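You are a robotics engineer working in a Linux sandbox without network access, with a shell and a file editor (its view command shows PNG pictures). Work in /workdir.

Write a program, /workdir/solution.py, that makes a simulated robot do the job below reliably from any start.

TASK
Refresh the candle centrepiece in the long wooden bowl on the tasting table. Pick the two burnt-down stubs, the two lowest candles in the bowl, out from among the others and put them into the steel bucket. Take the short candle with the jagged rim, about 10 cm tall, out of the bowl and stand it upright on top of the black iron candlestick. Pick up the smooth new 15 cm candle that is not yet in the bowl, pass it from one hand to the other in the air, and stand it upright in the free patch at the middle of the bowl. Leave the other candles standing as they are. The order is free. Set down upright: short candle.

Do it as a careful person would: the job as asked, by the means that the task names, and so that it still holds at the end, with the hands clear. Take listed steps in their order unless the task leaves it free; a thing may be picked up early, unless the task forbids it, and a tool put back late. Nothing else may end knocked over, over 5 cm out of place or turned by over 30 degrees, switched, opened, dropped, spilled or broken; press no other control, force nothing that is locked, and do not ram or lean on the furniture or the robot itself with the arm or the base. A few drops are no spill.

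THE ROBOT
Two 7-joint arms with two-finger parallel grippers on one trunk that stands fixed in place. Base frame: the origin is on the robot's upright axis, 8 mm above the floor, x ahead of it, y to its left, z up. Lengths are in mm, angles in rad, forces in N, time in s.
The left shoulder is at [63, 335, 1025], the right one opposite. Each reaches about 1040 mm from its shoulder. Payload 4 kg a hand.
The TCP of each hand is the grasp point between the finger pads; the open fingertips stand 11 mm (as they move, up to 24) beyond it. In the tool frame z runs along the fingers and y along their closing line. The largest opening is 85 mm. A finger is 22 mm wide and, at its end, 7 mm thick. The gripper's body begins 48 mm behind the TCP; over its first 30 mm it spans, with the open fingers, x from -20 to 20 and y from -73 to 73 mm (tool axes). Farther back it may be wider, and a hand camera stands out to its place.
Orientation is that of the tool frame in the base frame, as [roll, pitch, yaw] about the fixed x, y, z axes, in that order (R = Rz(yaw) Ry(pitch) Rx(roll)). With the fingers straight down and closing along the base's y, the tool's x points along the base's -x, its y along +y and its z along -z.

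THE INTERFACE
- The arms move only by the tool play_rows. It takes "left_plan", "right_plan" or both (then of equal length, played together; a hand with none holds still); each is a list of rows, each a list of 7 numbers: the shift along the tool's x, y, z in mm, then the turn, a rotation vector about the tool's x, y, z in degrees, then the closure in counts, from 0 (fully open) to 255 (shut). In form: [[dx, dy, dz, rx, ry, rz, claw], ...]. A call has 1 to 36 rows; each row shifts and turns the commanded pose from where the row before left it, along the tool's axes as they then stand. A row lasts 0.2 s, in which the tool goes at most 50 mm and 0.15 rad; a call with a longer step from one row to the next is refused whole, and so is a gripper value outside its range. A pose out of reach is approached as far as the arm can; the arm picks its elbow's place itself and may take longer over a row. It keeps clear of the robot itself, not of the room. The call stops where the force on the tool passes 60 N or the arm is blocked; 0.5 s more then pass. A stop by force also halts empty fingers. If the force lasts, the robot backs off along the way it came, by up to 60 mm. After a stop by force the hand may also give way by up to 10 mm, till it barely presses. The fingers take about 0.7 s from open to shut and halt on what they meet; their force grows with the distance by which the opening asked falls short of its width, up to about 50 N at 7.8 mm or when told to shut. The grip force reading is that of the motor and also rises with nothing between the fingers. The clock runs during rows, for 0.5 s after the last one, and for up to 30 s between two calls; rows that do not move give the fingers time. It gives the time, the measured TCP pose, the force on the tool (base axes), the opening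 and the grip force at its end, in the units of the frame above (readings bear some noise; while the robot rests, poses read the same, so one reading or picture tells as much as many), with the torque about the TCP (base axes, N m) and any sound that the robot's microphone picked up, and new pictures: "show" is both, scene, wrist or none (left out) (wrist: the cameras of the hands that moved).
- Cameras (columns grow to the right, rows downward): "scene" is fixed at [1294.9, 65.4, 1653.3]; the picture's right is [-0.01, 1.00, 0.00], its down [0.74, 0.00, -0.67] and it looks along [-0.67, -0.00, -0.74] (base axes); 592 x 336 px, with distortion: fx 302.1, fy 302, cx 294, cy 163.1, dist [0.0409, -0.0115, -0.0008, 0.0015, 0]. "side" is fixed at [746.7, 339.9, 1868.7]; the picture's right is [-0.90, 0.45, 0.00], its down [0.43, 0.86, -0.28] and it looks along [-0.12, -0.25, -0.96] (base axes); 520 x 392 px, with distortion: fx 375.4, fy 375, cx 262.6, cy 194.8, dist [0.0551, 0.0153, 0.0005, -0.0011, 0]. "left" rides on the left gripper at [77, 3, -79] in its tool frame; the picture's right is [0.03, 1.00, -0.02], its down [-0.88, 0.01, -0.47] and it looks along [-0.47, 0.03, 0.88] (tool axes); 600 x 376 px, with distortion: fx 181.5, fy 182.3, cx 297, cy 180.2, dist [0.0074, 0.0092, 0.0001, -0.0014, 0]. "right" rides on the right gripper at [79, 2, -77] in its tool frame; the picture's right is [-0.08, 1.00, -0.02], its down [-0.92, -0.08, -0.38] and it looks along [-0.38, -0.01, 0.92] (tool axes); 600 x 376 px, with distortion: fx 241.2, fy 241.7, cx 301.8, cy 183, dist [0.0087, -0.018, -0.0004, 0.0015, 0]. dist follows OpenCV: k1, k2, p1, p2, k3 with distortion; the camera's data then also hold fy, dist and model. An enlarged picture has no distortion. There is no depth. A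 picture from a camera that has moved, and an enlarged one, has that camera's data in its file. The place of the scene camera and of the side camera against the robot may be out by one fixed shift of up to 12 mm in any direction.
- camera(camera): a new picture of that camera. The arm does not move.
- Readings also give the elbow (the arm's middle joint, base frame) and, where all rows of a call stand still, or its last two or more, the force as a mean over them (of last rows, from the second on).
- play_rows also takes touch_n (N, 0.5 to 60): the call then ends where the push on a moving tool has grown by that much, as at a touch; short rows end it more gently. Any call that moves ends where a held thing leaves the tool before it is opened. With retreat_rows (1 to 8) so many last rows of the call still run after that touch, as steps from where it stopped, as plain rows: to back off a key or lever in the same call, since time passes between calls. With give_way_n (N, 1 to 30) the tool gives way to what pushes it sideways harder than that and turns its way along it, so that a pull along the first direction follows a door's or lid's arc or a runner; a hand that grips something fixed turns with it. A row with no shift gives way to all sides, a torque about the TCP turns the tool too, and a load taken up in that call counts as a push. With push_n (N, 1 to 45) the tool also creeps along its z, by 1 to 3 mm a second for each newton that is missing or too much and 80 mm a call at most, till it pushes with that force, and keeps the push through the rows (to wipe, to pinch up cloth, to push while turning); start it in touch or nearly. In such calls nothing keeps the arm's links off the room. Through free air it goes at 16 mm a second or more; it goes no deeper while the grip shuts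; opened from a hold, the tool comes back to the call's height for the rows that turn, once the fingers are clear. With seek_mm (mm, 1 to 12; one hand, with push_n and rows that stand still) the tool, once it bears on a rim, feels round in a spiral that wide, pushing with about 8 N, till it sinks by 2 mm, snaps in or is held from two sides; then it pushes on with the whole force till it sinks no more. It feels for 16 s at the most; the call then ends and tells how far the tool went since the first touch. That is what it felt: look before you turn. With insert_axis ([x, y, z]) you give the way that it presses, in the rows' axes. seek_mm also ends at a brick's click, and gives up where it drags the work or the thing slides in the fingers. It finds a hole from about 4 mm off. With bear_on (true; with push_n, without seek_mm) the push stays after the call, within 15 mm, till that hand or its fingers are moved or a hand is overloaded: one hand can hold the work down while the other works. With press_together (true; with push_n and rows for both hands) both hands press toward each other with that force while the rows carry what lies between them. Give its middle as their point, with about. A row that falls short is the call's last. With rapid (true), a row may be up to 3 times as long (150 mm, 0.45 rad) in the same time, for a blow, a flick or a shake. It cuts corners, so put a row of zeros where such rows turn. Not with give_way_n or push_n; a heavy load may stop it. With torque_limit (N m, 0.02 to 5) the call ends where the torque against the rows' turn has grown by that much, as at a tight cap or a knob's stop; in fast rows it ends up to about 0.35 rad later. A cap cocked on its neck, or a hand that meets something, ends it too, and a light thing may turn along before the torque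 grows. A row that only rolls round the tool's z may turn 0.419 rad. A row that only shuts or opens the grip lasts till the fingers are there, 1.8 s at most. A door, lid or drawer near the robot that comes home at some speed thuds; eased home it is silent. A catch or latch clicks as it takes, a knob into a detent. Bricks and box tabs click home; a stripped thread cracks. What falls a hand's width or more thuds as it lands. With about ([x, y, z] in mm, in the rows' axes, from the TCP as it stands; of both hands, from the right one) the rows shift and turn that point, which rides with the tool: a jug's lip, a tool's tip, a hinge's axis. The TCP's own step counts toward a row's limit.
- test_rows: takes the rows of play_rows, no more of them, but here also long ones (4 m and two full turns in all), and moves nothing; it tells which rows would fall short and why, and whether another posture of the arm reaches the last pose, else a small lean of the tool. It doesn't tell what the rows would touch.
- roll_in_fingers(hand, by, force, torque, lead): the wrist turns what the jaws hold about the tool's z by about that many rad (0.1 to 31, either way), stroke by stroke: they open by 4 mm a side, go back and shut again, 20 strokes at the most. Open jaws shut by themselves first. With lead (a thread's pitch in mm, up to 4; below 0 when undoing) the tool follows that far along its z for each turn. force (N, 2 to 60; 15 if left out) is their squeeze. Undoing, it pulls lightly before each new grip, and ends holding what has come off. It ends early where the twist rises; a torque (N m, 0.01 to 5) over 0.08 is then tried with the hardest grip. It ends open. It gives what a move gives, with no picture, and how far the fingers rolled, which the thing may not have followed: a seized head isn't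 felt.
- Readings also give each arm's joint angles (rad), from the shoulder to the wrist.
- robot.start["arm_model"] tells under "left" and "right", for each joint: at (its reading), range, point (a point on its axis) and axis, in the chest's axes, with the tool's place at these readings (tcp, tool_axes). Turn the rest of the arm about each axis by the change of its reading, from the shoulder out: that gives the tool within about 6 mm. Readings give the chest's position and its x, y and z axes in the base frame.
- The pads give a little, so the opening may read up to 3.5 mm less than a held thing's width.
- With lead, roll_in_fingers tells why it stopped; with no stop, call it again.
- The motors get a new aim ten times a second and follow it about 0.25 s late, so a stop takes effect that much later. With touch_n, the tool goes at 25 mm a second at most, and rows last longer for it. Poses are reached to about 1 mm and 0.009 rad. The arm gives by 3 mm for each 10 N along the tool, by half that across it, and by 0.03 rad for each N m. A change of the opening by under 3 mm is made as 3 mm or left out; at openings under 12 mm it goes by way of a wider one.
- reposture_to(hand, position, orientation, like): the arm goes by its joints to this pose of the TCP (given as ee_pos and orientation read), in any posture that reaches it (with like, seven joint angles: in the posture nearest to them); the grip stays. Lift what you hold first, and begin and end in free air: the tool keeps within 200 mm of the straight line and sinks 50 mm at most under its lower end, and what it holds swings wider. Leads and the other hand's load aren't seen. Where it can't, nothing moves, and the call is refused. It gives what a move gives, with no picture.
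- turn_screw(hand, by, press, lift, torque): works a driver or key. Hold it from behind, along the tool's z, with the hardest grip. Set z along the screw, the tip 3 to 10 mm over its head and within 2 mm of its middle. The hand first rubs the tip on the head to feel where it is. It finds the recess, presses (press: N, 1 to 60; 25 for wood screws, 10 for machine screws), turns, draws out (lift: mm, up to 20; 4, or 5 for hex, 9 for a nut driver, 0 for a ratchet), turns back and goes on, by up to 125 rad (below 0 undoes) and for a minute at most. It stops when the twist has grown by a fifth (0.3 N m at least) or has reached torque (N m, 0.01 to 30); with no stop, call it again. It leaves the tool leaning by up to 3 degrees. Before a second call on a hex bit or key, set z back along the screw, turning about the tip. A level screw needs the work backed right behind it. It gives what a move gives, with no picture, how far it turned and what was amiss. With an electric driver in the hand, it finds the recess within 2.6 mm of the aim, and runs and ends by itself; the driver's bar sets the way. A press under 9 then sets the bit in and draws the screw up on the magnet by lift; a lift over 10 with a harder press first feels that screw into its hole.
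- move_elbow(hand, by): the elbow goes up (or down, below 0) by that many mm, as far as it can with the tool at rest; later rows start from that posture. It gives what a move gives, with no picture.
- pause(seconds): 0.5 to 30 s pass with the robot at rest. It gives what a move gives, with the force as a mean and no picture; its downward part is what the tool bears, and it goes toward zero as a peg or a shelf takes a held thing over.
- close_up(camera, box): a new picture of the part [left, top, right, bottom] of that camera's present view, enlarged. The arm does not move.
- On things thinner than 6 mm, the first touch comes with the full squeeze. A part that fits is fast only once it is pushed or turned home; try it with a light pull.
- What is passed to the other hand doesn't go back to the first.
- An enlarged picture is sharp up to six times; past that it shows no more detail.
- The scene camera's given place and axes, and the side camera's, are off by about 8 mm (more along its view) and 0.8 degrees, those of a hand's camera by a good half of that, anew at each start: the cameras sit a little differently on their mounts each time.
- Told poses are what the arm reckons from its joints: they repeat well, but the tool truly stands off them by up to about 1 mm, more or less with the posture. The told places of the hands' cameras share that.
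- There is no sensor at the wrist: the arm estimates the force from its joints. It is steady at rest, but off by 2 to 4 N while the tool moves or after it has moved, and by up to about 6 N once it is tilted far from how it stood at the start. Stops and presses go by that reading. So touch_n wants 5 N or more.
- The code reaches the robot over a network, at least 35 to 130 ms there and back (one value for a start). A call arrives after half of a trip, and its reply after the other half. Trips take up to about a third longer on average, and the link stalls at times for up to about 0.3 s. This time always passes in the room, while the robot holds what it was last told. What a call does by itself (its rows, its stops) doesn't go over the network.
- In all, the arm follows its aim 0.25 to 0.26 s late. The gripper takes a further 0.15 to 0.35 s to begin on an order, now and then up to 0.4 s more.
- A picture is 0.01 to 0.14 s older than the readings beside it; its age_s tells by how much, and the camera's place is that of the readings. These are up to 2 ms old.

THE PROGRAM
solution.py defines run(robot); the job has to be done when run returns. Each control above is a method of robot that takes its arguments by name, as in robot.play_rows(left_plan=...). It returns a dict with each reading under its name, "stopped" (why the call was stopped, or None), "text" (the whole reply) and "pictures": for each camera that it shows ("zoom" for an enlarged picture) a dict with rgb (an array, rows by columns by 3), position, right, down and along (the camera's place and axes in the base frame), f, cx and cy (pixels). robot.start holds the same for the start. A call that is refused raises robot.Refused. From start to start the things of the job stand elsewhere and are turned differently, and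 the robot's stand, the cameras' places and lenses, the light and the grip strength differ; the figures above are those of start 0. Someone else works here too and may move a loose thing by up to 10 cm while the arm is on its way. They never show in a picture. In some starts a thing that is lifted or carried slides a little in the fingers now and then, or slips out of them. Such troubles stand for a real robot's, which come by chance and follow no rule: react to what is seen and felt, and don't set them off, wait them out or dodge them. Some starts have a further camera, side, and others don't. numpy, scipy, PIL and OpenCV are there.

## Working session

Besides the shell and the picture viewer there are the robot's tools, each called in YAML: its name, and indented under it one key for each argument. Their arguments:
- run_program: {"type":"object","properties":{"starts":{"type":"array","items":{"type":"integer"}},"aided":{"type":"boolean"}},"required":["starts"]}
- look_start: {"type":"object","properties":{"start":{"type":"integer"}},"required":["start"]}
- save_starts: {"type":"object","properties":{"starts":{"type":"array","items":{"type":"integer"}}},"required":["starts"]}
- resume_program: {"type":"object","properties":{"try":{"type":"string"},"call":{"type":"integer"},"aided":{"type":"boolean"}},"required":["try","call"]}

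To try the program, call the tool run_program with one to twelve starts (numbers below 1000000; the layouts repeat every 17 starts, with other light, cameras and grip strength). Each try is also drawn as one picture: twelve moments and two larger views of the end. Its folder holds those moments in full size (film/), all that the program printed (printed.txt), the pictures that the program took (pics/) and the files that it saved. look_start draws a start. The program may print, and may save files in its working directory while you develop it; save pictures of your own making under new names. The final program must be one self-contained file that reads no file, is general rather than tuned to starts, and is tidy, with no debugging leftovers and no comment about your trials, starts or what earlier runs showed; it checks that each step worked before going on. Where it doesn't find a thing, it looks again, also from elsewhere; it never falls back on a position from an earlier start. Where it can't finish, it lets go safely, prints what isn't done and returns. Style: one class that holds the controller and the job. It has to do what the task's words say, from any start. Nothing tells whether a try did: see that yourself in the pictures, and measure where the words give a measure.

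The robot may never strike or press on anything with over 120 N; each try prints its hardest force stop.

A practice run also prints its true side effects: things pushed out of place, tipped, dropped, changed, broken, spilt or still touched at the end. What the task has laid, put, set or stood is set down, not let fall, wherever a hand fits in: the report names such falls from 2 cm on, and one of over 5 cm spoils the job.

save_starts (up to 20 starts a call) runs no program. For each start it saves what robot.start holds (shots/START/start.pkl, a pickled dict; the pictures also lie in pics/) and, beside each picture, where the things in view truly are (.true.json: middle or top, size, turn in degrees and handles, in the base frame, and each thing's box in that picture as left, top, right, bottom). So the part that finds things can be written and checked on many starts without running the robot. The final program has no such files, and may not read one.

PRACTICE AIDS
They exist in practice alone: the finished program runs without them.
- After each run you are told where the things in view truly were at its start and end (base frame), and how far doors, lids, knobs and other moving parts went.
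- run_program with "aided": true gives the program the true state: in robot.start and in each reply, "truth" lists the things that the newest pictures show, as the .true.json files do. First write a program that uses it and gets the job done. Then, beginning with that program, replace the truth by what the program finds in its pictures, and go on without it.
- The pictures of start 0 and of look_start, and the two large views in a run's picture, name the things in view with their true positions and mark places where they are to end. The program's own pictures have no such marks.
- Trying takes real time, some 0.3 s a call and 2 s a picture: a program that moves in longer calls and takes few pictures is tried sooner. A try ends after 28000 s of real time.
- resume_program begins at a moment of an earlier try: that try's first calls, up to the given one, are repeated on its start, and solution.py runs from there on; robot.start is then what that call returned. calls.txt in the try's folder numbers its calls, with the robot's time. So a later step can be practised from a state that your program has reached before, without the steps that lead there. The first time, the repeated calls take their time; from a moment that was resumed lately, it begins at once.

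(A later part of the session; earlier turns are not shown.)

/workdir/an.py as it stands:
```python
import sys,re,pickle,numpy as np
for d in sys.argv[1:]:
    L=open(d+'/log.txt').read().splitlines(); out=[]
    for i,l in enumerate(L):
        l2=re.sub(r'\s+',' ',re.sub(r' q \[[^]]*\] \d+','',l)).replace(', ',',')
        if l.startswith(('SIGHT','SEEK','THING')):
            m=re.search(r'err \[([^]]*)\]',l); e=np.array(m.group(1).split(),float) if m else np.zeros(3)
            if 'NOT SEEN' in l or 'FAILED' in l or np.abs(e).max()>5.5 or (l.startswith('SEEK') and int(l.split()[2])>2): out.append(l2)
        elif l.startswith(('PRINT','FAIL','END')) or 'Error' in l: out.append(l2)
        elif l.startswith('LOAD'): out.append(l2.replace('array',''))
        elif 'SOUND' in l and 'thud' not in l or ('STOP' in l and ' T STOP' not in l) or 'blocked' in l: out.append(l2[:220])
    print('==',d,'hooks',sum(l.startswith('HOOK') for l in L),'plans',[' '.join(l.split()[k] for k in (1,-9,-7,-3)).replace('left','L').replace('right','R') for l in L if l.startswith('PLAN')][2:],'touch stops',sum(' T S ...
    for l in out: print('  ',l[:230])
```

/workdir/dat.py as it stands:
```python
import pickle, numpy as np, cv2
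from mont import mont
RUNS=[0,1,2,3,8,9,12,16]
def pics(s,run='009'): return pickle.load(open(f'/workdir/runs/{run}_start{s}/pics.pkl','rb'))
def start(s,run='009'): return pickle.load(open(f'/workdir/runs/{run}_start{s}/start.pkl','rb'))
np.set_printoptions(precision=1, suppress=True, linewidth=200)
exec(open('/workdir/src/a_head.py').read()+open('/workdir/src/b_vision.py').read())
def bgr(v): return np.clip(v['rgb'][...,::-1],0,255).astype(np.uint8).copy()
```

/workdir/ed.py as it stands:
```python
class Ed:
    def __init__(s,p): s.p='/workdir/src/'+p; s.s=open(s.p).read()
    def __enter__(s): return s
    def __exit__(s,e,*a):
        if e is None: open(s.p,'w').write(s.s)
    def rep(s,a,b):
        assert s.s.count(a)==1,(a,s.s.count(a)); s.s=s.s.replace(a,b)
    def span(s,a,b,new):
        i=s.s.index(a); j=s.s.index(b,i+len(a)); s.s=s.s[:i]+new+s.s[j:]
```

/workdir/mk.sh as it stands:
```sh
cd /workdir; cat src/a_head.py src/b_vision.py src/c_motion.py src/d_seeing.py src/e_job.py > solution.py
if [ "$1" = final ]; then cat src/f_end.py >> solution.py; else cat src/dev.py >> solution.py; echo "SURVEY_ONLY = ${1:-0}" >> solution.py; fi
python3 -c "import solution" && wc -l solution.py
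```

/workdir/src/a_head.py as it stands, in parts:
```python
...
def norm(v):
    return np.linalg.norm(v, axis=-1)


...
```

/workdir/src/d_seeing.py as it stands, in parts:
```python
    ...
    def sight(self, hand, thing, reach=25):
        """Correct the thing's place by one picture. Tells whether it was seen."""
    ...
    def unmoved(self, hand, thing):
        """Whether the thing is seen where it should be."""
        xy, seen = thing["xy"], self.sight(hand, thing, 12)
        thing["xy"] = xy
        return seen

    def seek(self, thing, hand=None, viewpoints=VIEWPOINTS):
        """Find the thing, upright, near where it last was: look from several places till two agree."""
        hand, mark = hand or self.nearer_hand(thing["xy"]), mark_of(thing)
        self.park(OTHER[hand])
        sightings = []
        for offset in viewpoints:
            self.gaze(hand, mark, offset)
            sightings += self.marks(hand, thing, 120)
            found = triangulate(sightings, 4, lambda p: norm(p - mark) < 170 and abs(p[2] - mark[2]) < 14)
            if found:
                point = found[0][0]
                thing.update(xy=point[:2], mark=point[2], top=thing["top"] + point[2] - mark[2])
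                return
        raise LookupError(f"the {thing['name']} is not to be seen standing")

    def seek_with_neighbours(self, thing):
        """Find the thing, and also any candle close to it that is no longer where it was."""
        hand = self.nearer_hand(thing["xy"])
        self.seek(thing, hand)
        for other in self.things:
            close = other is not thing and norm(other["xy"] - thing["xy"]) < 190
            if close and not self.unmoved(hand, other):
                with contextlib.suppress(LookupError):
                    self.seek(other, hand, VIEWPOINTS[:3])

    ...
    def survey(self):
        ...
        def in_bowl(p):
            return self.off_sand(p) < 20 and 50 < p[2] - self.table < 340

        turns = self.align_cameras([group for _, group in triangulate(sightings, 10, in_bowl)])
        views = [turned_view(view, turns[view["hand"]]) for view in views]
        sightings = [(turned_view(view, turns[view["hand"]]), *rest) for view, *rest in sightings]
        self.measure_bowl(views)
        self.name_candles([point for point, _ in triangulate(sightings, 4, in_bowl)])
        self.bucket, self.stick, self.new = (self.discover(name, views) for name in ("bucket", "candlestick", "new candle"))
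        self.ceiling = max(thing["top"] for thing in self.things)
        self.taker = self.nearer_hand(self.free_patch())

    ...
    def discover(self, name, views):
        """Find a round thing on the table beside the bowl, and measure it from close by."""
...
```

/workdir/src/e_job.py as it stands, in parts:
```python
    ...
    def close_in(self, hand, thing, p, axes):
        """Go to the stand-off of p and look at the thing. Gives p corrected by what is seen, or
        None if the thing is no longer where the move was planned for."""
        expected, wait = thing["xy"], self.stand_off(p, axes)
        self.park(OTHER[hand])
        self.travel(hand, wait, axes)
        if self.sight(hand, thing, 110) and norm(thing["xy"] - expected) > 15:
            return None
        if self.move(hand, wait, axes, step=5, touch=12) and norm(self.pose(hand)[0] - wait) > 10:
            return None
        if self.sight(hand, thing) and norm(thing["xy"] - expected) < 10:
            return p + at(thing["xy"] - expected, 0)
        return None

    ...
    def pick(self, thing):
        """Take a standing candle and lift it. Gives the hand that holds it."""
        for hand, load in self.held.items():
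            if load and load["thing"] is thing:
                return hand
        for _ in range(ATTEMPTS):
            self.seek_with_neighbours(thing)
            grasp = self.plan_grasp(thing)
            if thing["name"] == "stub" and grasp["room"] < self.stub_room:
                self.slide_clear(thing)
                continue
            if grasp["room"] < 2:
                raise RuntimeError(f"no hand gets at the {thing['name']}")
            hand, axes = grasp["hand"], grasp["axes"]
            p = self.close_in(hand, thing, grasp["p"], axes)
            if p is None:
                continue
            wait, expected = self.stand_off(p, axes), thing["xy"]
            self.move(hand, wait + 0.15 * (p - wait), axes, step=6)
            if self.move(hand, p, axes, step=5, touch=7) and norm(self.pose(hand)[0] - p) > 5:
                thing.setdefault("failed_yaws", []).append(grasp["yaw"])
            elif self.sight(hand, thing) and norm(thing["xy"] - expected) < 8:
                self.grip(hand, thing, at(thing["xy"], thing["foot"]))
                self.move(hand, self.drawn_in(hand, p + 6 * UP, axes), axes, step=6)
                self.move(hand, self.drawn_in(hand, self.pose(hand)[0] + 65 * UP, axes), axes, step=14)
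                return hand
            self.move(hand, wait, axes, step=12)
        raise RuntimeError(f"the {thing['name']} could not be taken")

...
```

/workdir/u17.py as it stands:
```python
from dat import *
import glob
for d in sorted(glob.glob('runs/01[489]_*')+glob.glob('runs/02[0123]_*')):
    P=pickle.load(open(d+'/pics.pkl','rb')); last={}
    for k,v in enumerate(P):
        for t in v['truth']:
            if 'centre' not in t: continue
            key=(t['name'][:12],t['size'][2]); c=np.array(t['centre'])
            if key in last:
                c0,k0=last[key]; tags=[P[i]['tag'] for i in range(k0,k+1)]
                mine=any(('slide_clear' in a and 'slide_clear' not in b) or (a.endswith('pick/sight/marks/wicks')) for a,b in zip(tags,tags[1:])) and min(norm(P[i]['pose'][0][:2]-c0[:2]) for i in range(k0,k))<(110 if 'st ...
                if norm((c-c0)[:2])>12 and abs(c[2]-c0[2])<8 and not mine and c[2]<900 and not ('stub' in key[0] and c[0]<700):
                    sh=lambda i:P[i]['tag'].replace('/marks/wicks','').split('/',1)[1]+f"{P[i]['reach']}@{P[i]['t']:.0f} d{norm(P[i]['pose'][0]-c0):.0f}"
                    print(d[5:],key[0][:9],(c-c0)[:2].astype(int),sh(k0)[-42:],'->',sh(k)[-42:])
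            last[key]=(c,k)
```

```bash
cd /workdir && sed -i "s/if 'centre' not in t: continue/if 'centre' not in t or 'size' not in t: continue/" u17.py && python3 u17.py | sed 's/  */ /g;s/seek_with_neighbours/swn/g;s/discard\///g' | cut -c1-150
```

```text
014_start103 candle st [-18 -13] pick/sight/sight/marks45@272 d10 -> pick/seek/seek/marks140@292 d339
014_start103 short rag [ -2 -14] nt_jagged/pick/sight/sight/marks45@489 d11 -> nt_jagged/pick/seek/seek/marks140@507 d307
018_start107 short rag [ 44 -44] scard/pick/close_in/sight/sight40@103 d278 -> scard/pick/close_in/sight/sight45@111 d150
018_start109 candle st [67 -7] scard/pick/close_in/sight/sight40@239 d269 -> iscard/pick/close_in/sight/sight45@248 d93
018_start114 candle st [-13 -28] scard/pick/close_in/sight/sight40@111 d264 -> iscard/pick/close_in/sight/sight45@120 d96
018_start118 short rag [-17 -11] mount_jagged/pick/sight/sight45@382 d13 -> swn/seek/seek140@401 d324
019_start125 candle st [-31 -38] scard/pick/close_in/sight/sight40@108 d265 -> scard/pick/close_in/sight/sight45@117 d100
019_start126 candle st [74 4] iscard/pick/close_in/sight/sight45@271 d94 -> pick/sight/sight45@276 d11
019_start130 candle st [-36 -81] pick/sight/sight45@114 d22 -> swn/seek/seek140@133 d358
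019_start132 candle st [85 -5] card/pick/close_in/sight/sight130@251 d264 -> iscard/pick/close_in/sight/sight45@260 d93
020_start133 candle st [-23 -19] card/pick/close_in/sight/sight130@100 d260 -> scard/pick/close_in/sight/sight45@108 d101
020_start136 candle st [25 17] card/pick/close_in/sight/sight130@101 d264 -> iscard/pick/close_in/sight/sight45@110 d99
020_start146 short rag [ 18 -49] scard/pick/close_in/sight/sight45@118 d140 -> pick/sight/sight45@123 d107
021_start141 short rag [-47 -46] lide_clear/close_in/sight/sight40@235 d256 -> lide_clear/close_in/sight/sight45@242 d143
021_start141 short rag [-30 16] lide_clear/close_in/sight/sight45@242 d107 -> swn/seek/seek140@269 d305
021_start152 short rag [ 26 -50] lide_clear/close_in/sight/sight45@173 d159 -> swn/seek/seek140@200 d325
021_start163 candle st [-8 39] scard/pick/close_in/sight/sight40@107 d266 -> iscard/pick/close_in/sight/sight45@116 d96
022_start139 red damas [-40 537] /persist/renew/pick/sight/sight45@354 d455 -> scard/pick/close_in/sight/sight45@502 d751
022_start139 red damas [ 40 -537] ersist/pick/sight/sight45@507 d351 -> agged/pick/close_in/sight/sight45@650 d827
022_start140 candle st [-8 -9] st/mount_jagged/pick/sight/sight45@125 d91 -> /seat_jagged/sight/sight/marks165@142 d536
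022_start145 candle st [ 61 -41] scard/pick/close_in/sight/sight40@204 d265 -> iscard/pick/close_in/sight/sight45@213 d92
022_start145 red damas [ -84 -626] /persist/renew/pick/sight/sight45@356 d454 -> ersist/pick/sight/sight45@510 d500
022_start145 red damas [ 114 1164] ersist/pick/sight/sight45@510 d433 -> enew/pick/close_in/sight/sight45@584 d1214
022_start145 red damas [ -114 -1164] /persist/renew/pick/sight/sight45@589 d367 -> gged/pick/close_in/sight/sight45@654 d1084
022_start146 short rag [ 7 -29] card/pick/close_in/sight/sight130@112 d271 -> scard/pick/close_in/sight/sight45@121 d141
022_start146 red damas [ 24 538] /persist/renew/pick/sight/sight45@364 d446 -> scard/pick/close_in/sight/sight45@513 d664
022_start146 red damas [ -24 -538] ersist/pick/sight/sight45@518 d333 -> agged/pick/close_in/sight/sight45@665 d736
022_start152 short rag [ 39 -45] lide_clear/close_in/sight/sight45@166 d159 -> swn/seek/seek140@194 d324
022_start152 short rag [ -81 -327] st/mount_jagged/pick/sight/sight45@383 d16 -> swn/seek/seek140@418 d700
022_start152 red damas [ -63 -629] /persist/renew/pick/sight/sight45@294 d455 -> ersist/pick/sight/sight45@442 d491
022_start152 red damas [ 75 1167] ersist/pick/sight/sight45@442 d429 -> enew/pick/close_in/sight/sight45@515 d1196
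023_start153 candle st [35 0] persist/pick/sight/sight45@240 d9 -> swn/seek/seek140@260 d329
023_start158 candle st [ 30 -48] card/pick/close_in/sight/sight130@256 d267 -> iscard/pick/close_in/sight/sight45@265 d92
023_start161 short rag [ 41 -54] scard/pick/close_in/sight/sight40@102 d270 -> scard/pick/close_in/sight/sight45@109 d149
```

```bash
cd /workdir && cat > /tmp/e.py <<'EOF'
from ed import Ed
with Ed('d_seeing.py') as e:
    e.rep('''    def seek(self, thing, hand=None''','''    def shifted(self, hand, thing):
        """Whether the thing is seen to stand elsewhere than it did."""
        xy = thing["xy"]
        return self.sight(hand, thing, 110) and norm(thing["xy"] - xy) > 15

    def neighbours(self, thing):
        return [other for other in self.things if other is not thing and norm(other["xy"] - thing["xy"]) < 190]

    def seek(self, thing, hand=None''')
    e.rep('''        for other in self.things:
            close = other is not thing and norm(other["xy"] - thing["xy"]) < 190
            if close and not self.unmoved(hand, other):''','''        for other in self.neighbours(thing):
            if not self.unmoved(hand, other):''')
    e.rep('''        self.bucket, self.stick, self.new = (self.discover(name, views) for name in ("bucket", "candlestick", "new candle"))
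''','''        self.bucket = self.discover("bucket", views)
        self.stick = self.discover("candlestick", views)
        self.new = self.discover("new candle", views)
''')
with Ed('e_job.py') as e:
    e.rep('''        None if the thing is no longer where the move was planned for."""''','''        None if the thing or a low candle beside it is no longer where the move was planned for."""''')
    e.rep('''        if self.sight(hand, thing, 110) and norm(thing["xy"] - expected) > 15:''','''        if self.shifted(hand, thing):''')
    e.rep('''        if self.sight(hand, thing) and norm(thing["xy"] - expected) < 10:''','''        if any(self.shifted(hand, other) for other in self.neighbours(thing) if other["mark"] < wait[2]):
            return None
        if self.sight(hand, thing) and norm(thing["xy"] - expected) < 10:''')
EOF
PYTHONPATH=. python3 /tmp/e.py && sh mk.sh 0
```

```text
1193 solution.py
```

run_program:
  starts: [141,161,167,168,169,170,171,172,173,174,175,176]
  aided: true

```text
start 141: the program ran to its end; ended at 647 s after 348 calls; force stops 0; side effects: none; picture: runs/024_start141/film.png
truly, at the start (base frame, mm): candle stub middle [909.0, 120.0, 834.0], turned 164.0 degrees; steel spittoon middle [615.0, 384.0, 835.0], turned 171.0 degrees; candle stub middle [1007.0, 55.0, 830.0], turned 175.0 degrees; short ragged candle middle [973.0, 191.0, 856.0], turned 144.0 degrees; iron candlestick middle [617.0, 113.0, 860.0], turned 180.0 degrees; new pillar candle middle [614.0, -140.0, 833.0], turned 174.0 degrees; dough bowl's middle top [950.0, -190.0, 803.0], turned 179.0 degrees
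truly, at the end (base frame, mm): candle stub middle [599.0, 382.0, 792.0], turned 148.0 degrees; steel spittoon middle [614.0, 384.0, 835.0], turned 171.0 degrees; candle stub middle [593.0, 385.0, 849.0], turned -163.0 degrees; short ragged candle middle [613.0, 117.0, 1014.0], turned 165.0 degrees; iron candlestick middle [617.0, 113.0, 860.0], turned 180.0 degrees; new pillar candle middle [940.0, -181.0, 879.0], turned 103.0 degrees; dough bowl's middle top [950.0, -190.0, 803.0], turned 179.0 degrees
Done: put the first stub into the bucket.
Trouble while trying to put the second stub into the bucket: there is no free place to slide the stub to.
Trouble while trying to put the second stub into the bucket: there is no free place to slide the stub to.
Trouble while trying to put the second stub into the bucket: there is no free place to slide the stub to.
Trouble while trying to put the second stub into the bucket: there is no free place to slide the stub to.
Done: stand the new candle in the bowl's middle.
Done: stand the jagged candle on the candlestick.
Done: put the second stub into the bucket.

start 161: the program ran to its end; ended at 793 s after 460 calls; force stops 0; side effects: none; picture: runs/024_start161/film.png
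truly, at the start (base frame, mm): candle stub middle [893.0, 334.0, 833.0], turned -159.0 degrees; steel spittoon middle [588.0, 568.0, 834.0], turned 176.0 degrees; candle stub middle [1004.0, 282.0, 829.0], turned -124.0 degrees; short ragged candle middle [937.0, 427.0, 855.0], turned 138.0 degrees; iron candlestick middle [604.0, 326.0, 860.0], turned -172.0 degrees; new pillar candle middle [617.0, 67.0, 833.0], turned 164.0 degrees; dough bowl's middle top [966.0, 46.0, 803.0], turned -176.0 degrees
truly, at the end (base frame, mm): candle stub middle [581.0, 566.0, 792.0], turned -143.0 degrees; steel spittoon middle [588.0, 567.0, 834.0], turned 176.0 degrees; candle stub middle [565.0, 554.0, 844.0], turned -94.0 degrees; short ragged candle middle [605.0, 327.0, 1013.0], turned 140.0 degrees; iron candlestick middle [604.0, 326.0, 860.0], turned -172.0 degrees; new pillar candle middle [925.0, 65.0, 878.0], turned -129.0 degrees; dough bowl's middle top [966.0, 46.0, 803.0], turned -176.0 degrees
Done: put the first stub into the bucket.
Trouble while trying to put the second stub into the bucket: the stub could not be taken.
Done: put the second stub into the bucket.
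Done: stand the new candle in the bowl's middle.
Done: stand the jagged candle on the candlestick.

start 167: the program ran to its end; ended at 503 s after 263 calls; force stops 0; side effects: none; picture: runs/024_start167/film.png
truly, at the start (base frame, mm): candle stub middle [858.0, 170.0, 830.0], turned -130.0 degrees; steel spittoon middle [545.0, 450.0, 831.0], turned -163.0 degrees; candle stub middle [953.0, 130.0, 826.0], turned -171.0 degrees; short ragged candle middle [936.0, 272.0, 853.0], turned 3.0 degrees; iron candlestick middle [574.0, 172.0, 856.0], turned 176.0 degrees; new pillar candle middle [606.0, -89.0, 829.0], turned -169.0 degrees; dough bowl's middle top [932.0, -115.0, 799.0], turned -176.0 degrees
truly, at the end (base frame, mm): candle stub middle [533.0, 442.0, 788.0], turned -71.0 degrees; steel spittoon middle [545.0, 450.0, 831.0], turned -163.0 degrees; candle stub middle [532.0, 447.0, 842.0], turned -141.0 degrees; short ragged candle middle [577.0, 172.0, 1010.0], turned -10.0 degrees; iron candlestick middle [574.0, 172.0, 856.0], turned 176.0 degrees; new pillar candle middle [921.0, -105.0, 875.0], turned 123.0 degrees; dough bowl's middle top [932.0, -115.0, 800.0], turned -176.0 degrees
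Done: put the first stub into the bucket.
Done: put the second stub into the bucket.
Done: stand the new candle in the bowl's middle.
Done: stand the jagged candle on the candlestick.

start 168: the program ran to its end; ended at 491 s after 250 calls; force stops 0; side effects: none; picture: runs/024_start168/film.png
truly, at the start (base frame, mm): candle stub middle [891.0, -76.0, 841.0], turned 142.0 degrees; steel spittoon middle [589.0, 231.0, 842.0], turned -179.0 degrees; candle stub middle [978.0, -121.0, 837.0], turned -100.0 degrees; short ragged candle middle [948.0, 16.0, 863.0], turned -172.0 degrees; iron candlestick middle [592.0, -34.0, 867.0], turned 172.0 degrees; new pillar candle middle [567.0, -297.0, 841.0], turned -169.0 degrees; dough bowl's middle top [910.0, -362.0, 811.0], turned 176.0 degrees
truly, at the end (base frame, mm): candle stub middle [578.0, 233.0, 800.0], turned 133.0 degrees; steel spittoon middle [589.0, 231.0, 842.0], turned -179.0 degrees; candle stub middle [566.0, 233.0, 852.0], turned -76.0 degrees; short ragged candle middle [587.0, -34.0, 1021.0], turned -172.0 degrees; iron candlestick middle [592.0, -34.0, 867.0], turned 172.0 degrees; new pillar candle middle [901.0, -353.0, 886.0], turned 121.0 degrees; dough bowl's middle top [910.0, -362.0, 811.0], turned 176.0 degrees
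Done: put the first stub into the bucket.
Done: put the second stub into the bucket.
Done: stand the new candle in the bowl's middle.
Done: stand the jagged candle on the candlestick.

start 169: the program ran to its end; ended at 455 s after 242 calls; force stops 0; side effects: none; picture: runs/024_start169/film.png
truly, at the start (base frame, mm): candle stub middle [924.0, -175.0, 837.0], turned -162.0 degrees; steel spittoon middle [659.0, 112.0, 838.0], turned -179.0 degrees; candle stub middle [1003.0, -228.0, 833.0], turned -111.0 degrees; short ragged candle middle [982.0, -88.0, 859.0], turned 123.0 degrees; iron candlestick middle [614.0, -150.0, 863.0], turned -178.0 degrees; new pillar candle middle [604.0, -409.0, 837.0], turned -177.0 degrees; dough bowl's middle top [944.0, -473.0, 807.0], turned 177.0 degrees
truly, at the end (base frame, mm): candle stub middle [659.0, 119.0, 796.0], turned -131.0 degrees; steel spittoon middle [659.0, 112.0, 838.0], turned -179.0 degrees; candle stub middle [634.0, 103.0, 848.0], turned -78.0 degrees; short ragged candle middle [613.0, -149.0, 1017.0], turned 110.0 degrees; iron candlestick middle [614.0, -150.0, 863.0], turned -178.0 degrees; new pillar candle middle [934.0, -462.0, 882.0], turned 105.0 degrees; dough bowl's middle top [944.0, -473.0, 807.0], turned 177.0 degrees
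Done: put the first stub into the bucket.
Done: put the second stub into the bucket.
Done: stand the new candle in the bowl's middle.
Done: stand the jagged candle on the candlestick.

start 170: the program ran to its end; ended at 485 s after 249 calls; force stops 0; side effects: none; picture: runs/024_start170/film.png
truly, at the start (base frame, mm): candle stub middle [895.0, 85.0, 827.0], turned 178.0 degrees; steel spittoon middle [615.0, 355.0, 828.0], turned 163.0 degrees; candle stub middle [972.0, 42.0, 823.0], turned 167.0 degrees; short ragged candle middle [971.0, 183.0, 849.0], turned 51.0 degrees; iron candlestick middle [595.0, 112.0, 853.0], turned 174.0 degrees; new pillar candle middle [600.0, -148.0, 827.0], turned 171.0 degrees; dough bowl's middle top [932.0, -197.0, 797.0], turned 178.0 degrees
truly, at the end (base frame, mm): candle stub middle [597.0, 356.0, 786.0], turned -164.0 degrees; steel spittoon middle [614.0, 355.0, 828.0], turned 162.0 degrees; candle stub middle [588.0, 357.0, 838.0], turned 177.0 degrees; short ragged candle middle [597.0, 116.0, 1007.0], turned 33.0 degrees; iron candlestick middle [595.0, 112.0, 853.0], turned 174.0 degrees; new pillar candle middle [922.0, -188.0, 872.0], turned 97.0 degrees; dough bowl's middle top [932.0, -197.0, 797.0], turned 178.0 degrees
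Done: put the first stub into the bucket.
Done: put the second stub into the bucket.
Done: stand the new candle in the bowl's middle.
Done: stand the jagged candle on the candlestick.

start 171: the program ran to its end; ended at 514 s after 272 calls; force stops 0; side effects: none; picture: runs/024_start171/film.png
truly, at the start (base frame, mm): candle stub middle [907.0, -14.0, 844.0], turned 178.0 degrees; steel spittoon middle [623.0, 274.0, 845.0], turned -165.0 degrees; candle stub middle [1007.0, -63.0, 840.0], turned -141.0 degrees; short ragged candle middle [946.0, 79.0, 866.0], turned 71.0 degrees; iron candlestick middle [614.0, -16.0, 870.0], turned 179.0 degrees; new pillar candle middle [628.0, -276.0, 843.0], turned -179.0 degrees; dough bowl's middle top [971.0, -308.0, 813.0], turned -179.0 degrees
truly, at the end (base frame, mm): candle stub middle [613.0, 276.0, 802.0], turned 167.0 degrees; steel spittoon middle [622.0, 274.0, 845.0], turned -165.0 degrees; candle stub middle [596.0, 280.0, 855.0], turned -138.0 degrees; short ragged candle middle [614.0, -13.0, 1024.0], turned 54.0 degrees; iron candlestick middle [614.0, -16.0, 870.0], turned 179.0 degrees; new pillar candle middle [959.0, -297.0, 889.0], turned 111.0 degrees; dough bowl's middle top [971.0, -308.0, 813.0], turned -179.0 degrees
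Done: put the first stub into the bucket.
Done: put the second stub into the bucket.
Done: stand the new candle in the bowl's middle.
Done: stand the jagged candle on the candlestick.

start 172: the program ran to its end; ended at 485 s after 269 calls; force stops 0; side effects: none; picture: runs/024_start172/film.png
truly, at the start (base frame, mm): candle stub middle [900.0, 175.0, 833.0], turned 135.0 degrees; steel spittoon middle [591.0, 385.0, 834.0], turned -177.0 degrees; candle stub middle [987.0, 112.0, 829.0], turned 120.0 degrees; short ragged candle middle [940.0, 260.0, 855.0], turned 134.0 degrees; iron candlestick middle [608.0, 148.0, 859.0], turned -171.0 degrees; new pillar candle middle [629.0, -109.0, 833.0], turned -155.0 degrees; dough bowl's middle top [978.0, -127.0, 803.0], turned -174.0 degrees
truly, at the end (base frame, mm): candle stub middle [576.0, 385.0, 792.0], turned 116.0 degrees; steel spittoon middle [592.0, 385.0, 834.0], turned -177.0 degrees; candle stub middle [571.0, 386.0, 846.0], turned 123.0 degrees; short ragged candle middle [608.0, 148.0, 1013.0], turned 120.0 degrees; iron candlestick middle [608.0, 148.0, 859.0], turned -171.0 degrees; new pillar candle middle [944.0, -123.0, 878.0], turned 135.0 degrees; dough bowl's middle top [978.0, -127.0, 803.0], turned -174.0 degrees
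Done: put the first stub into the bucket.
Done: put the second stub into the bucket.
Done: stand the new candle in the bowl's middle.
Done: stand the jagged candle on the candlestick.

start 173: the program ran to its end; ended at 517 s after 284 calls; force stops 0; side effects: none; picture: runs/024_start173/film.png
truly, at the start (base frame, mm): candle stub middle [918.0, 3.0, 829.0], turned -163.0 degrees; steel spittoon middle [600.0, 250.0, 830.0], turned -163.0 degrees; candle stub middle [1013.0, -59.0, 825.0], turned 165.0 degrees; short ragged candle middle [968.0, 90.0, 852.0], turned 95.0 degrees; iron candlestick middle [611.0, -2.0, 856.0], turned 171.0 degrees; new pillar candle middle [645.0, -263.0, 829.0], turned -177.0 degrees; dough bowl's middle top [968.0, -297.0, 799.0], turned -178.0 degrees
truly, at the end (base frame, mm): candle stub middle [583.0, 254.0, 788.0], turned -162.0 degrees; steel spittoon middle [598.0, 251.0, 830.0], turned -163.0 degrees; candle stub middle [573.0, 256.0, 841.0], turned 165.0 degrees; short ragged candle middle [610.0, 1.0, 1009.0], turned 78.0 degrees; iron candlestick middle [611.0, -2.0, 856.0], turned 171.0 degrees; new pillar candle middle [956.0, -290.0, 874.0], turned 111.0 degrees; dough bowl's middle top [968.0, -297.0, 799.0], turned -178.0 degrees
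Done: put the first stub into the bucket.
Done: put the second stub into the bucket.
Done: stand the new candle in the bowl's middle.
Done: stand the jagged candle on the candlestick.

start 174: the program ran to its end; ended at 563 s after 291 calls; force stops 0; side effects: none; picture: runs/024_start174/film.png
truly, at the start (base frame, mm): candle stub middle [887.0, 19.0, 841.0], turned 151.0 degrees; steel spittoon middle [636.0, 283.0, 842.0], turned 160.0 degrees; candle stub middle [982.0, -57.0, 837.0], turned 133.0 degrees; short ragged candle middle [939.0, 91.0, 863.0], turned 117.0 degrees; iron candlestick middle [591.0, 38.0, 867.0], turned 168.0 degrees; new pillar candle middle [592.0, -230.0, 841.0], turned 161.0 degrees; dough bowl's middle top [924.0, -285.0, 811.0], turned 178.0 degrees
truly, at the end (base frame, mm): candle stub middle [624.0, 282.0, 800.0], turned 136.0 degrees; steel spittoon middle [635.0, 284.0, 842.0], turned 160.0 degrees; candle stub middle [614.0, 291.0, 852.0], turned 147.0 degrees; short ragged candle middle [589.0, 39.0, 1021.0], turned 122.0 degrees; iron candlestick middle [591.0, 37.0, 867.0], turned 168.0 degrees; new pillar candle middle [912.0, -274.0, 886.0], turned 91.0 degrees; dough bowl's middle top [924.0, -285.0, 811.0], turned 178.0 degrees
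Done: put the first stub into the bucket.
Done: put the second stub into the bucket.
Done: stand the new candle in the bowl's middle.
Done: stand the jagged candle on the candlestick.

start 175: the program ran to its end; ended at 624 s after 328 calls; force stops 0; side effects: none; picture: runs/024_start175/film.png
truly, at the start (base frame, mm): candle stub middle [909.0, 120.0, 834.0], turned 164.0 degrees; steel spittoon middle [615.0, 384.0, 835.0], turned 171.0 degrees; candle stub middle [1007.0, 55.0, 830.0], turned 175.0 degrees; short ragged candle middle [973.0, 191.0, 856.0], turned 144.0 degrees; iron candlestick middle [617.0, 113.0, 860.0], turned 180.0 degrees; new pillar candle middle [614.0, -140.0, 833.0], turned 174.0 degrees; dough bowl's middle top [950.0, -190.0, 803.0], turned 179.0 degrees
truly, at the end (base frame, mm): candle stub middle [613.0, 385.0, 792.0], turned -148.0 degrees; steel spittoon middle [611.0, 384.0, 835.0], turned 171.0 degrees; candle stub middle [587.0, 390.0, 844.0], turned -160.0 degrees; short ragged candle middle [614.0, 113.0, 1014.0], turned 127.0 degrees; iron candlestick middle [617.0, 113.0, 860.0], turned 180.0 degrees; new pillar candle middle [939.0, -181.0, 879.0], turned 104.0 degrees; dough bowl's middle top [950.0, -190.0, 804.0], turned 179.0 degrees
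Trouble while trying to put the first stub into the bucket: no hand gets at the stub.
Trouble while trying to put the first stub into the bucket: no hand gets at the stub.
Trouble while trying to put the first stub into the bucket: no hand gets at the stub.
Trouble while trying to put the first stub into the bucket: no hand gets at the stub.
Done: put the second stub into the bucket.
Done: stand the new candle in the bowl's middle.
Done: stand the jagged candle on the candlestick.
Done: put the first stub into the bucket.

start 176: the program ran to its end; ended at 529 s after 277 calls; force stops 0; side effects: none; picture: runs/024_start176/film.png
truly, at the start (base frame, mm): candle stub middle [874.0, -74.0, 838.0], turned 97.0 degrees; steel spittoon middle [596.0, 210.0, 839.0], turned 175.0 degrees; candle stub middle [976.0, -134.0, 834.0], turned -169.0 degrees; short ragged candle middle [936.0, 13.0, 861.0], turned 175.0 degrees; iron candlestick middle [578.0, -43.0, 864.0], turned -174.0 degrees; new pillar candle middle [558.0, -297.0, 838.0], turned 161.0 degrees; dough bowl's middle top [898.0, -374.0, 808.0], turned 175.0 degrees
truly, at the end (base frame, mm): candle stub middle [582.0, 213.0, 797.0], turned 112.0 degrees; steel spittoon middle [594.0, 211.0, 839.0], turned 175.0 degrees; candle stub middle [570.0, 219.0, 849.0], turned -148.0 degrees; short ragged candle middle [575.0, -44.0, 1018.0], turned 175.0 degrees; iron candlestick middle [578.0, -43.0, 864.0], turned -174.0 degrees; new pillar candle middle [891.0, -362.0, 883.0], turned 85.0 degrees; dough bowl's middle top [898.0, -374.0, 808.0], turned 175.0 degrees
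Done: put the first stub into the bucket.
Done: put the second stub into the bucket.
Trouble while trying to stand the new candle in the bowl's middle: the new candle slipped out of the left hand.
Done: stand the new candle in the bowl's middle.
Done: stand the jagged candle on the candlestick.
```

```bash
cd /workdir && python3 an.py runs/024_start161 runs/024_start175 | cut -c1-220; wc -l src/*.py; cat mk.sh
```

```text
== runs/024_start161 hooks 10 plans ['stub 23.0 L 54.0', 'stub -7.3 L 34.0', 'stub -12.4 L 26.0', 'stub -13.5 L 26.0', 'stub -13.6 L 26.0', 'stub -13.8 L 26.0', 'stub -13.0 L 26.0', 'stub -13.2 L 26.0', 'stub -13.4 L 26.
   SEEK 36 3 stub [893.5 333.7 851.9] err [ 0.5 -0.3 3.9] tilt 0
   PRINT Done: put the first stub into the bucket.
   SIGHT 63 tall candle 110 NOT SEEN
   SEEK 65 3 stub [1017.3 348.7 840.1] err [ 3.3 -0.3 0.1] tilt 0
   SIGHT 81 tall candle 12 NOT SEEN
   SEEK 82 3 tall candle [921.8 193.2 956.7]
   SIGHT 98 tall candle 12 NOT SEEN
   SEEK 99 3 tall candle [921.7 193.4 956.8]
   SIGHT 112 tall candle 12 NOT SEEN
   SEEK 113 3 tall candle [921.6 193.2 957. ]
   SIGHT 126 tall candle 12 NOT SEEN
   SEEK 127 3 tall candle [921.7 193.3 957. ]
   PRINT Trouble while trying to put the second stub into the bucket: the stub could not be taken.
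   SIGHT 141 tall candle 12 NOT SEEN
   SEEK 142 5 tall candle [921.6 193.2 956.9]
   SIGHT 157 tall candle 12 NOT SEEN
   SEEK 158 4 tall candle [921.8 193. 956.9]
   SIGHT 172 tall candle 12 NOT SEEN
   SEEK 173 6 tall candle [922. 193.3 956.4]
   SIGHT 191 tall candle 12 NOT SEEN
   SIGHT 204 tall candle 12 NOT SEEN
   SEEK 205 3 tall candle [1050.2 191.3 977.9]
   PRINT Done: put the second stub into the bucket.
   LOAD 224 [125.7 1.8] [125.8 1.5] err [([-0.5,0.4,-4.4])]
   LOAD 226 [74.1 3.2] [74. 2.3] err [([-0. ,0.1,-4.5])]
   SEEK 228 3 new candle [925.2 64.1 948.3] err [ 0.2 -0.9 0.3] tilt 0
   PRINT Done: stand the new candle in the bowl's middle.
   SEEK 231 3 jagged candle [939.2 426.2 873.6] err [ 2.2 -0.8 0.6] tilt 0
   SEEK 239 3 jagged candle [ 607.5 325.4 1031.1] err [ 2.5 -1.6 0.1] tilt 0
   PRINT Done: stand the jagged candle on the candlestick.
   END
== runs/024_start175 hooks 1 plans ['stub 30.0 L 42.0', 'stub -9.3 L 26.0', 'stub -9.2 L 26.0', 'stub -9.1 L 26.0', 'stub -9.3 L 26.0', 'stub 19.9 L 42.0', 'new 95.8 L 46.0', 'jagged 41.3 L 27.0', 'stub 4.8 L 26.0', 'stu
   SIGHT 45 stub 110 [912.9 62.6 838.3] err [ 3.9 -3.4 -10.7] tilt 0
   SEEK 46 3 stub [1008.4 53. 839. ] err [ 1.4 -2. -2. ] tilt 0
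   SIGHT 49 stub 12 [912.9 67.6 838.3] err [ 3.9 1.6 -10.7] tilt 0
   SIGHT 52 tall candle 12 NOT SEEN
   SEEK 53 3 tall candle [1045.6 -52.2 978.3]
   PRINT Trouble while trying to put the first stub into the bucket: no hand gets at the stub.
   SEEK 56 4 stub [1008. 53. 840.8] err [ 1. -2. -0.2] tilt 0
   SIGHT 60 stub 12 [911.5 69.6 838.3] err [ 2.5 3.6 -10.7] tilt 0
   PRINT Trouble while trying to put the first stub into the bucket: no hand gets at the stub.
   SEEK 64 3 stub [1008.4 53.2 839.6] err [ 1.4 -1.8 -1.4] tilt 0
   SIGHT 67 stub 12 [911.6 69.6 838.3] err [ 2.6 3.6 -10.7] tilt 0
   PRINT Trouble while trying to put the first stub into the bucket: no hand gets at the stub.
   SEEK 71 3 stub [1008.4 52.9 839.6] err [ 1.4 -2.1 -1.4] tilt 0
   SIGHT 74 stub 12 [911.6 69.4 838.3] err [ 2.6 3.4 -10.7] tilt 0
   PRINT Trouble while trying to put the first stub into the bucket: no hand gets at the stub.
   SEEK 78 5 stub [908.1 65.8 852.3] err [-0.9 -0.2 3.3] tilt 0
   SIGHT 86 tall candle 12 NOT SEEN
   PRINT Done: put the second stub into the bucket.
   LOAD 108 [126.6 1.7] [126. 1.2] err [([ 0.7,-0.5,-2.2])]
   LOAD 110 [74.3 2.8] [72.1 2.5] err [([ 1.2,-0.5,-4.5])]
   SEEK 112 4 new candle [ 939. -180.2 947.9] err [-0. 0.8 -1.1] tilt 0
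   PRINT Done: stand the new candle in the bowl's middle.
   SEEK 116 4 jagged candle [974.4 189.7 873.6] err [ 1.4 -1.3 -0.4] tilt 0
   SEEK 129 3 jagged candle [ 615.3 111.2 1031.9] err [ 1.3 -1.8 -0.1] tilt 0
   PRINT Done: stand the jagged candle on the candlestick.
   SEEK 132 4 stub [1007.5 53.4 841.5] err [ 0.5 -1.6 0.5] tilt 0
   SEEK 141 3 stub [978.3 73.6 839.5] err [ 0.3 -1.4 -1.5] tilt 0
   PRINT Done: put the first stub into the bucket.
   END
   95 src/a_head.py
   69 src/aided.py
  203 src/b_vision.py
  237 src/c_motion.py
  213 src/d_seeing.py
   60 src/dev.py
  384 src/e_job.py
    4 src/f_end.py
   32 src/fast.py
   18 src/inject.py
   22 src/stress.py
 1337 total
cd /workdir; cat src/a_head.py src/b_vision.py src/c_motion.py src/d_seeing.py src/e_job.py > solution.py
if [ "$1" = final ]; then cat src/f_end.py >> solution.py; else cat src/dev.py >> solution.py; echo "SURVEY_ONLY = ${1:-0}" >> solution.py; fi
python3 -c "import solution" && wc -l solution.py
```

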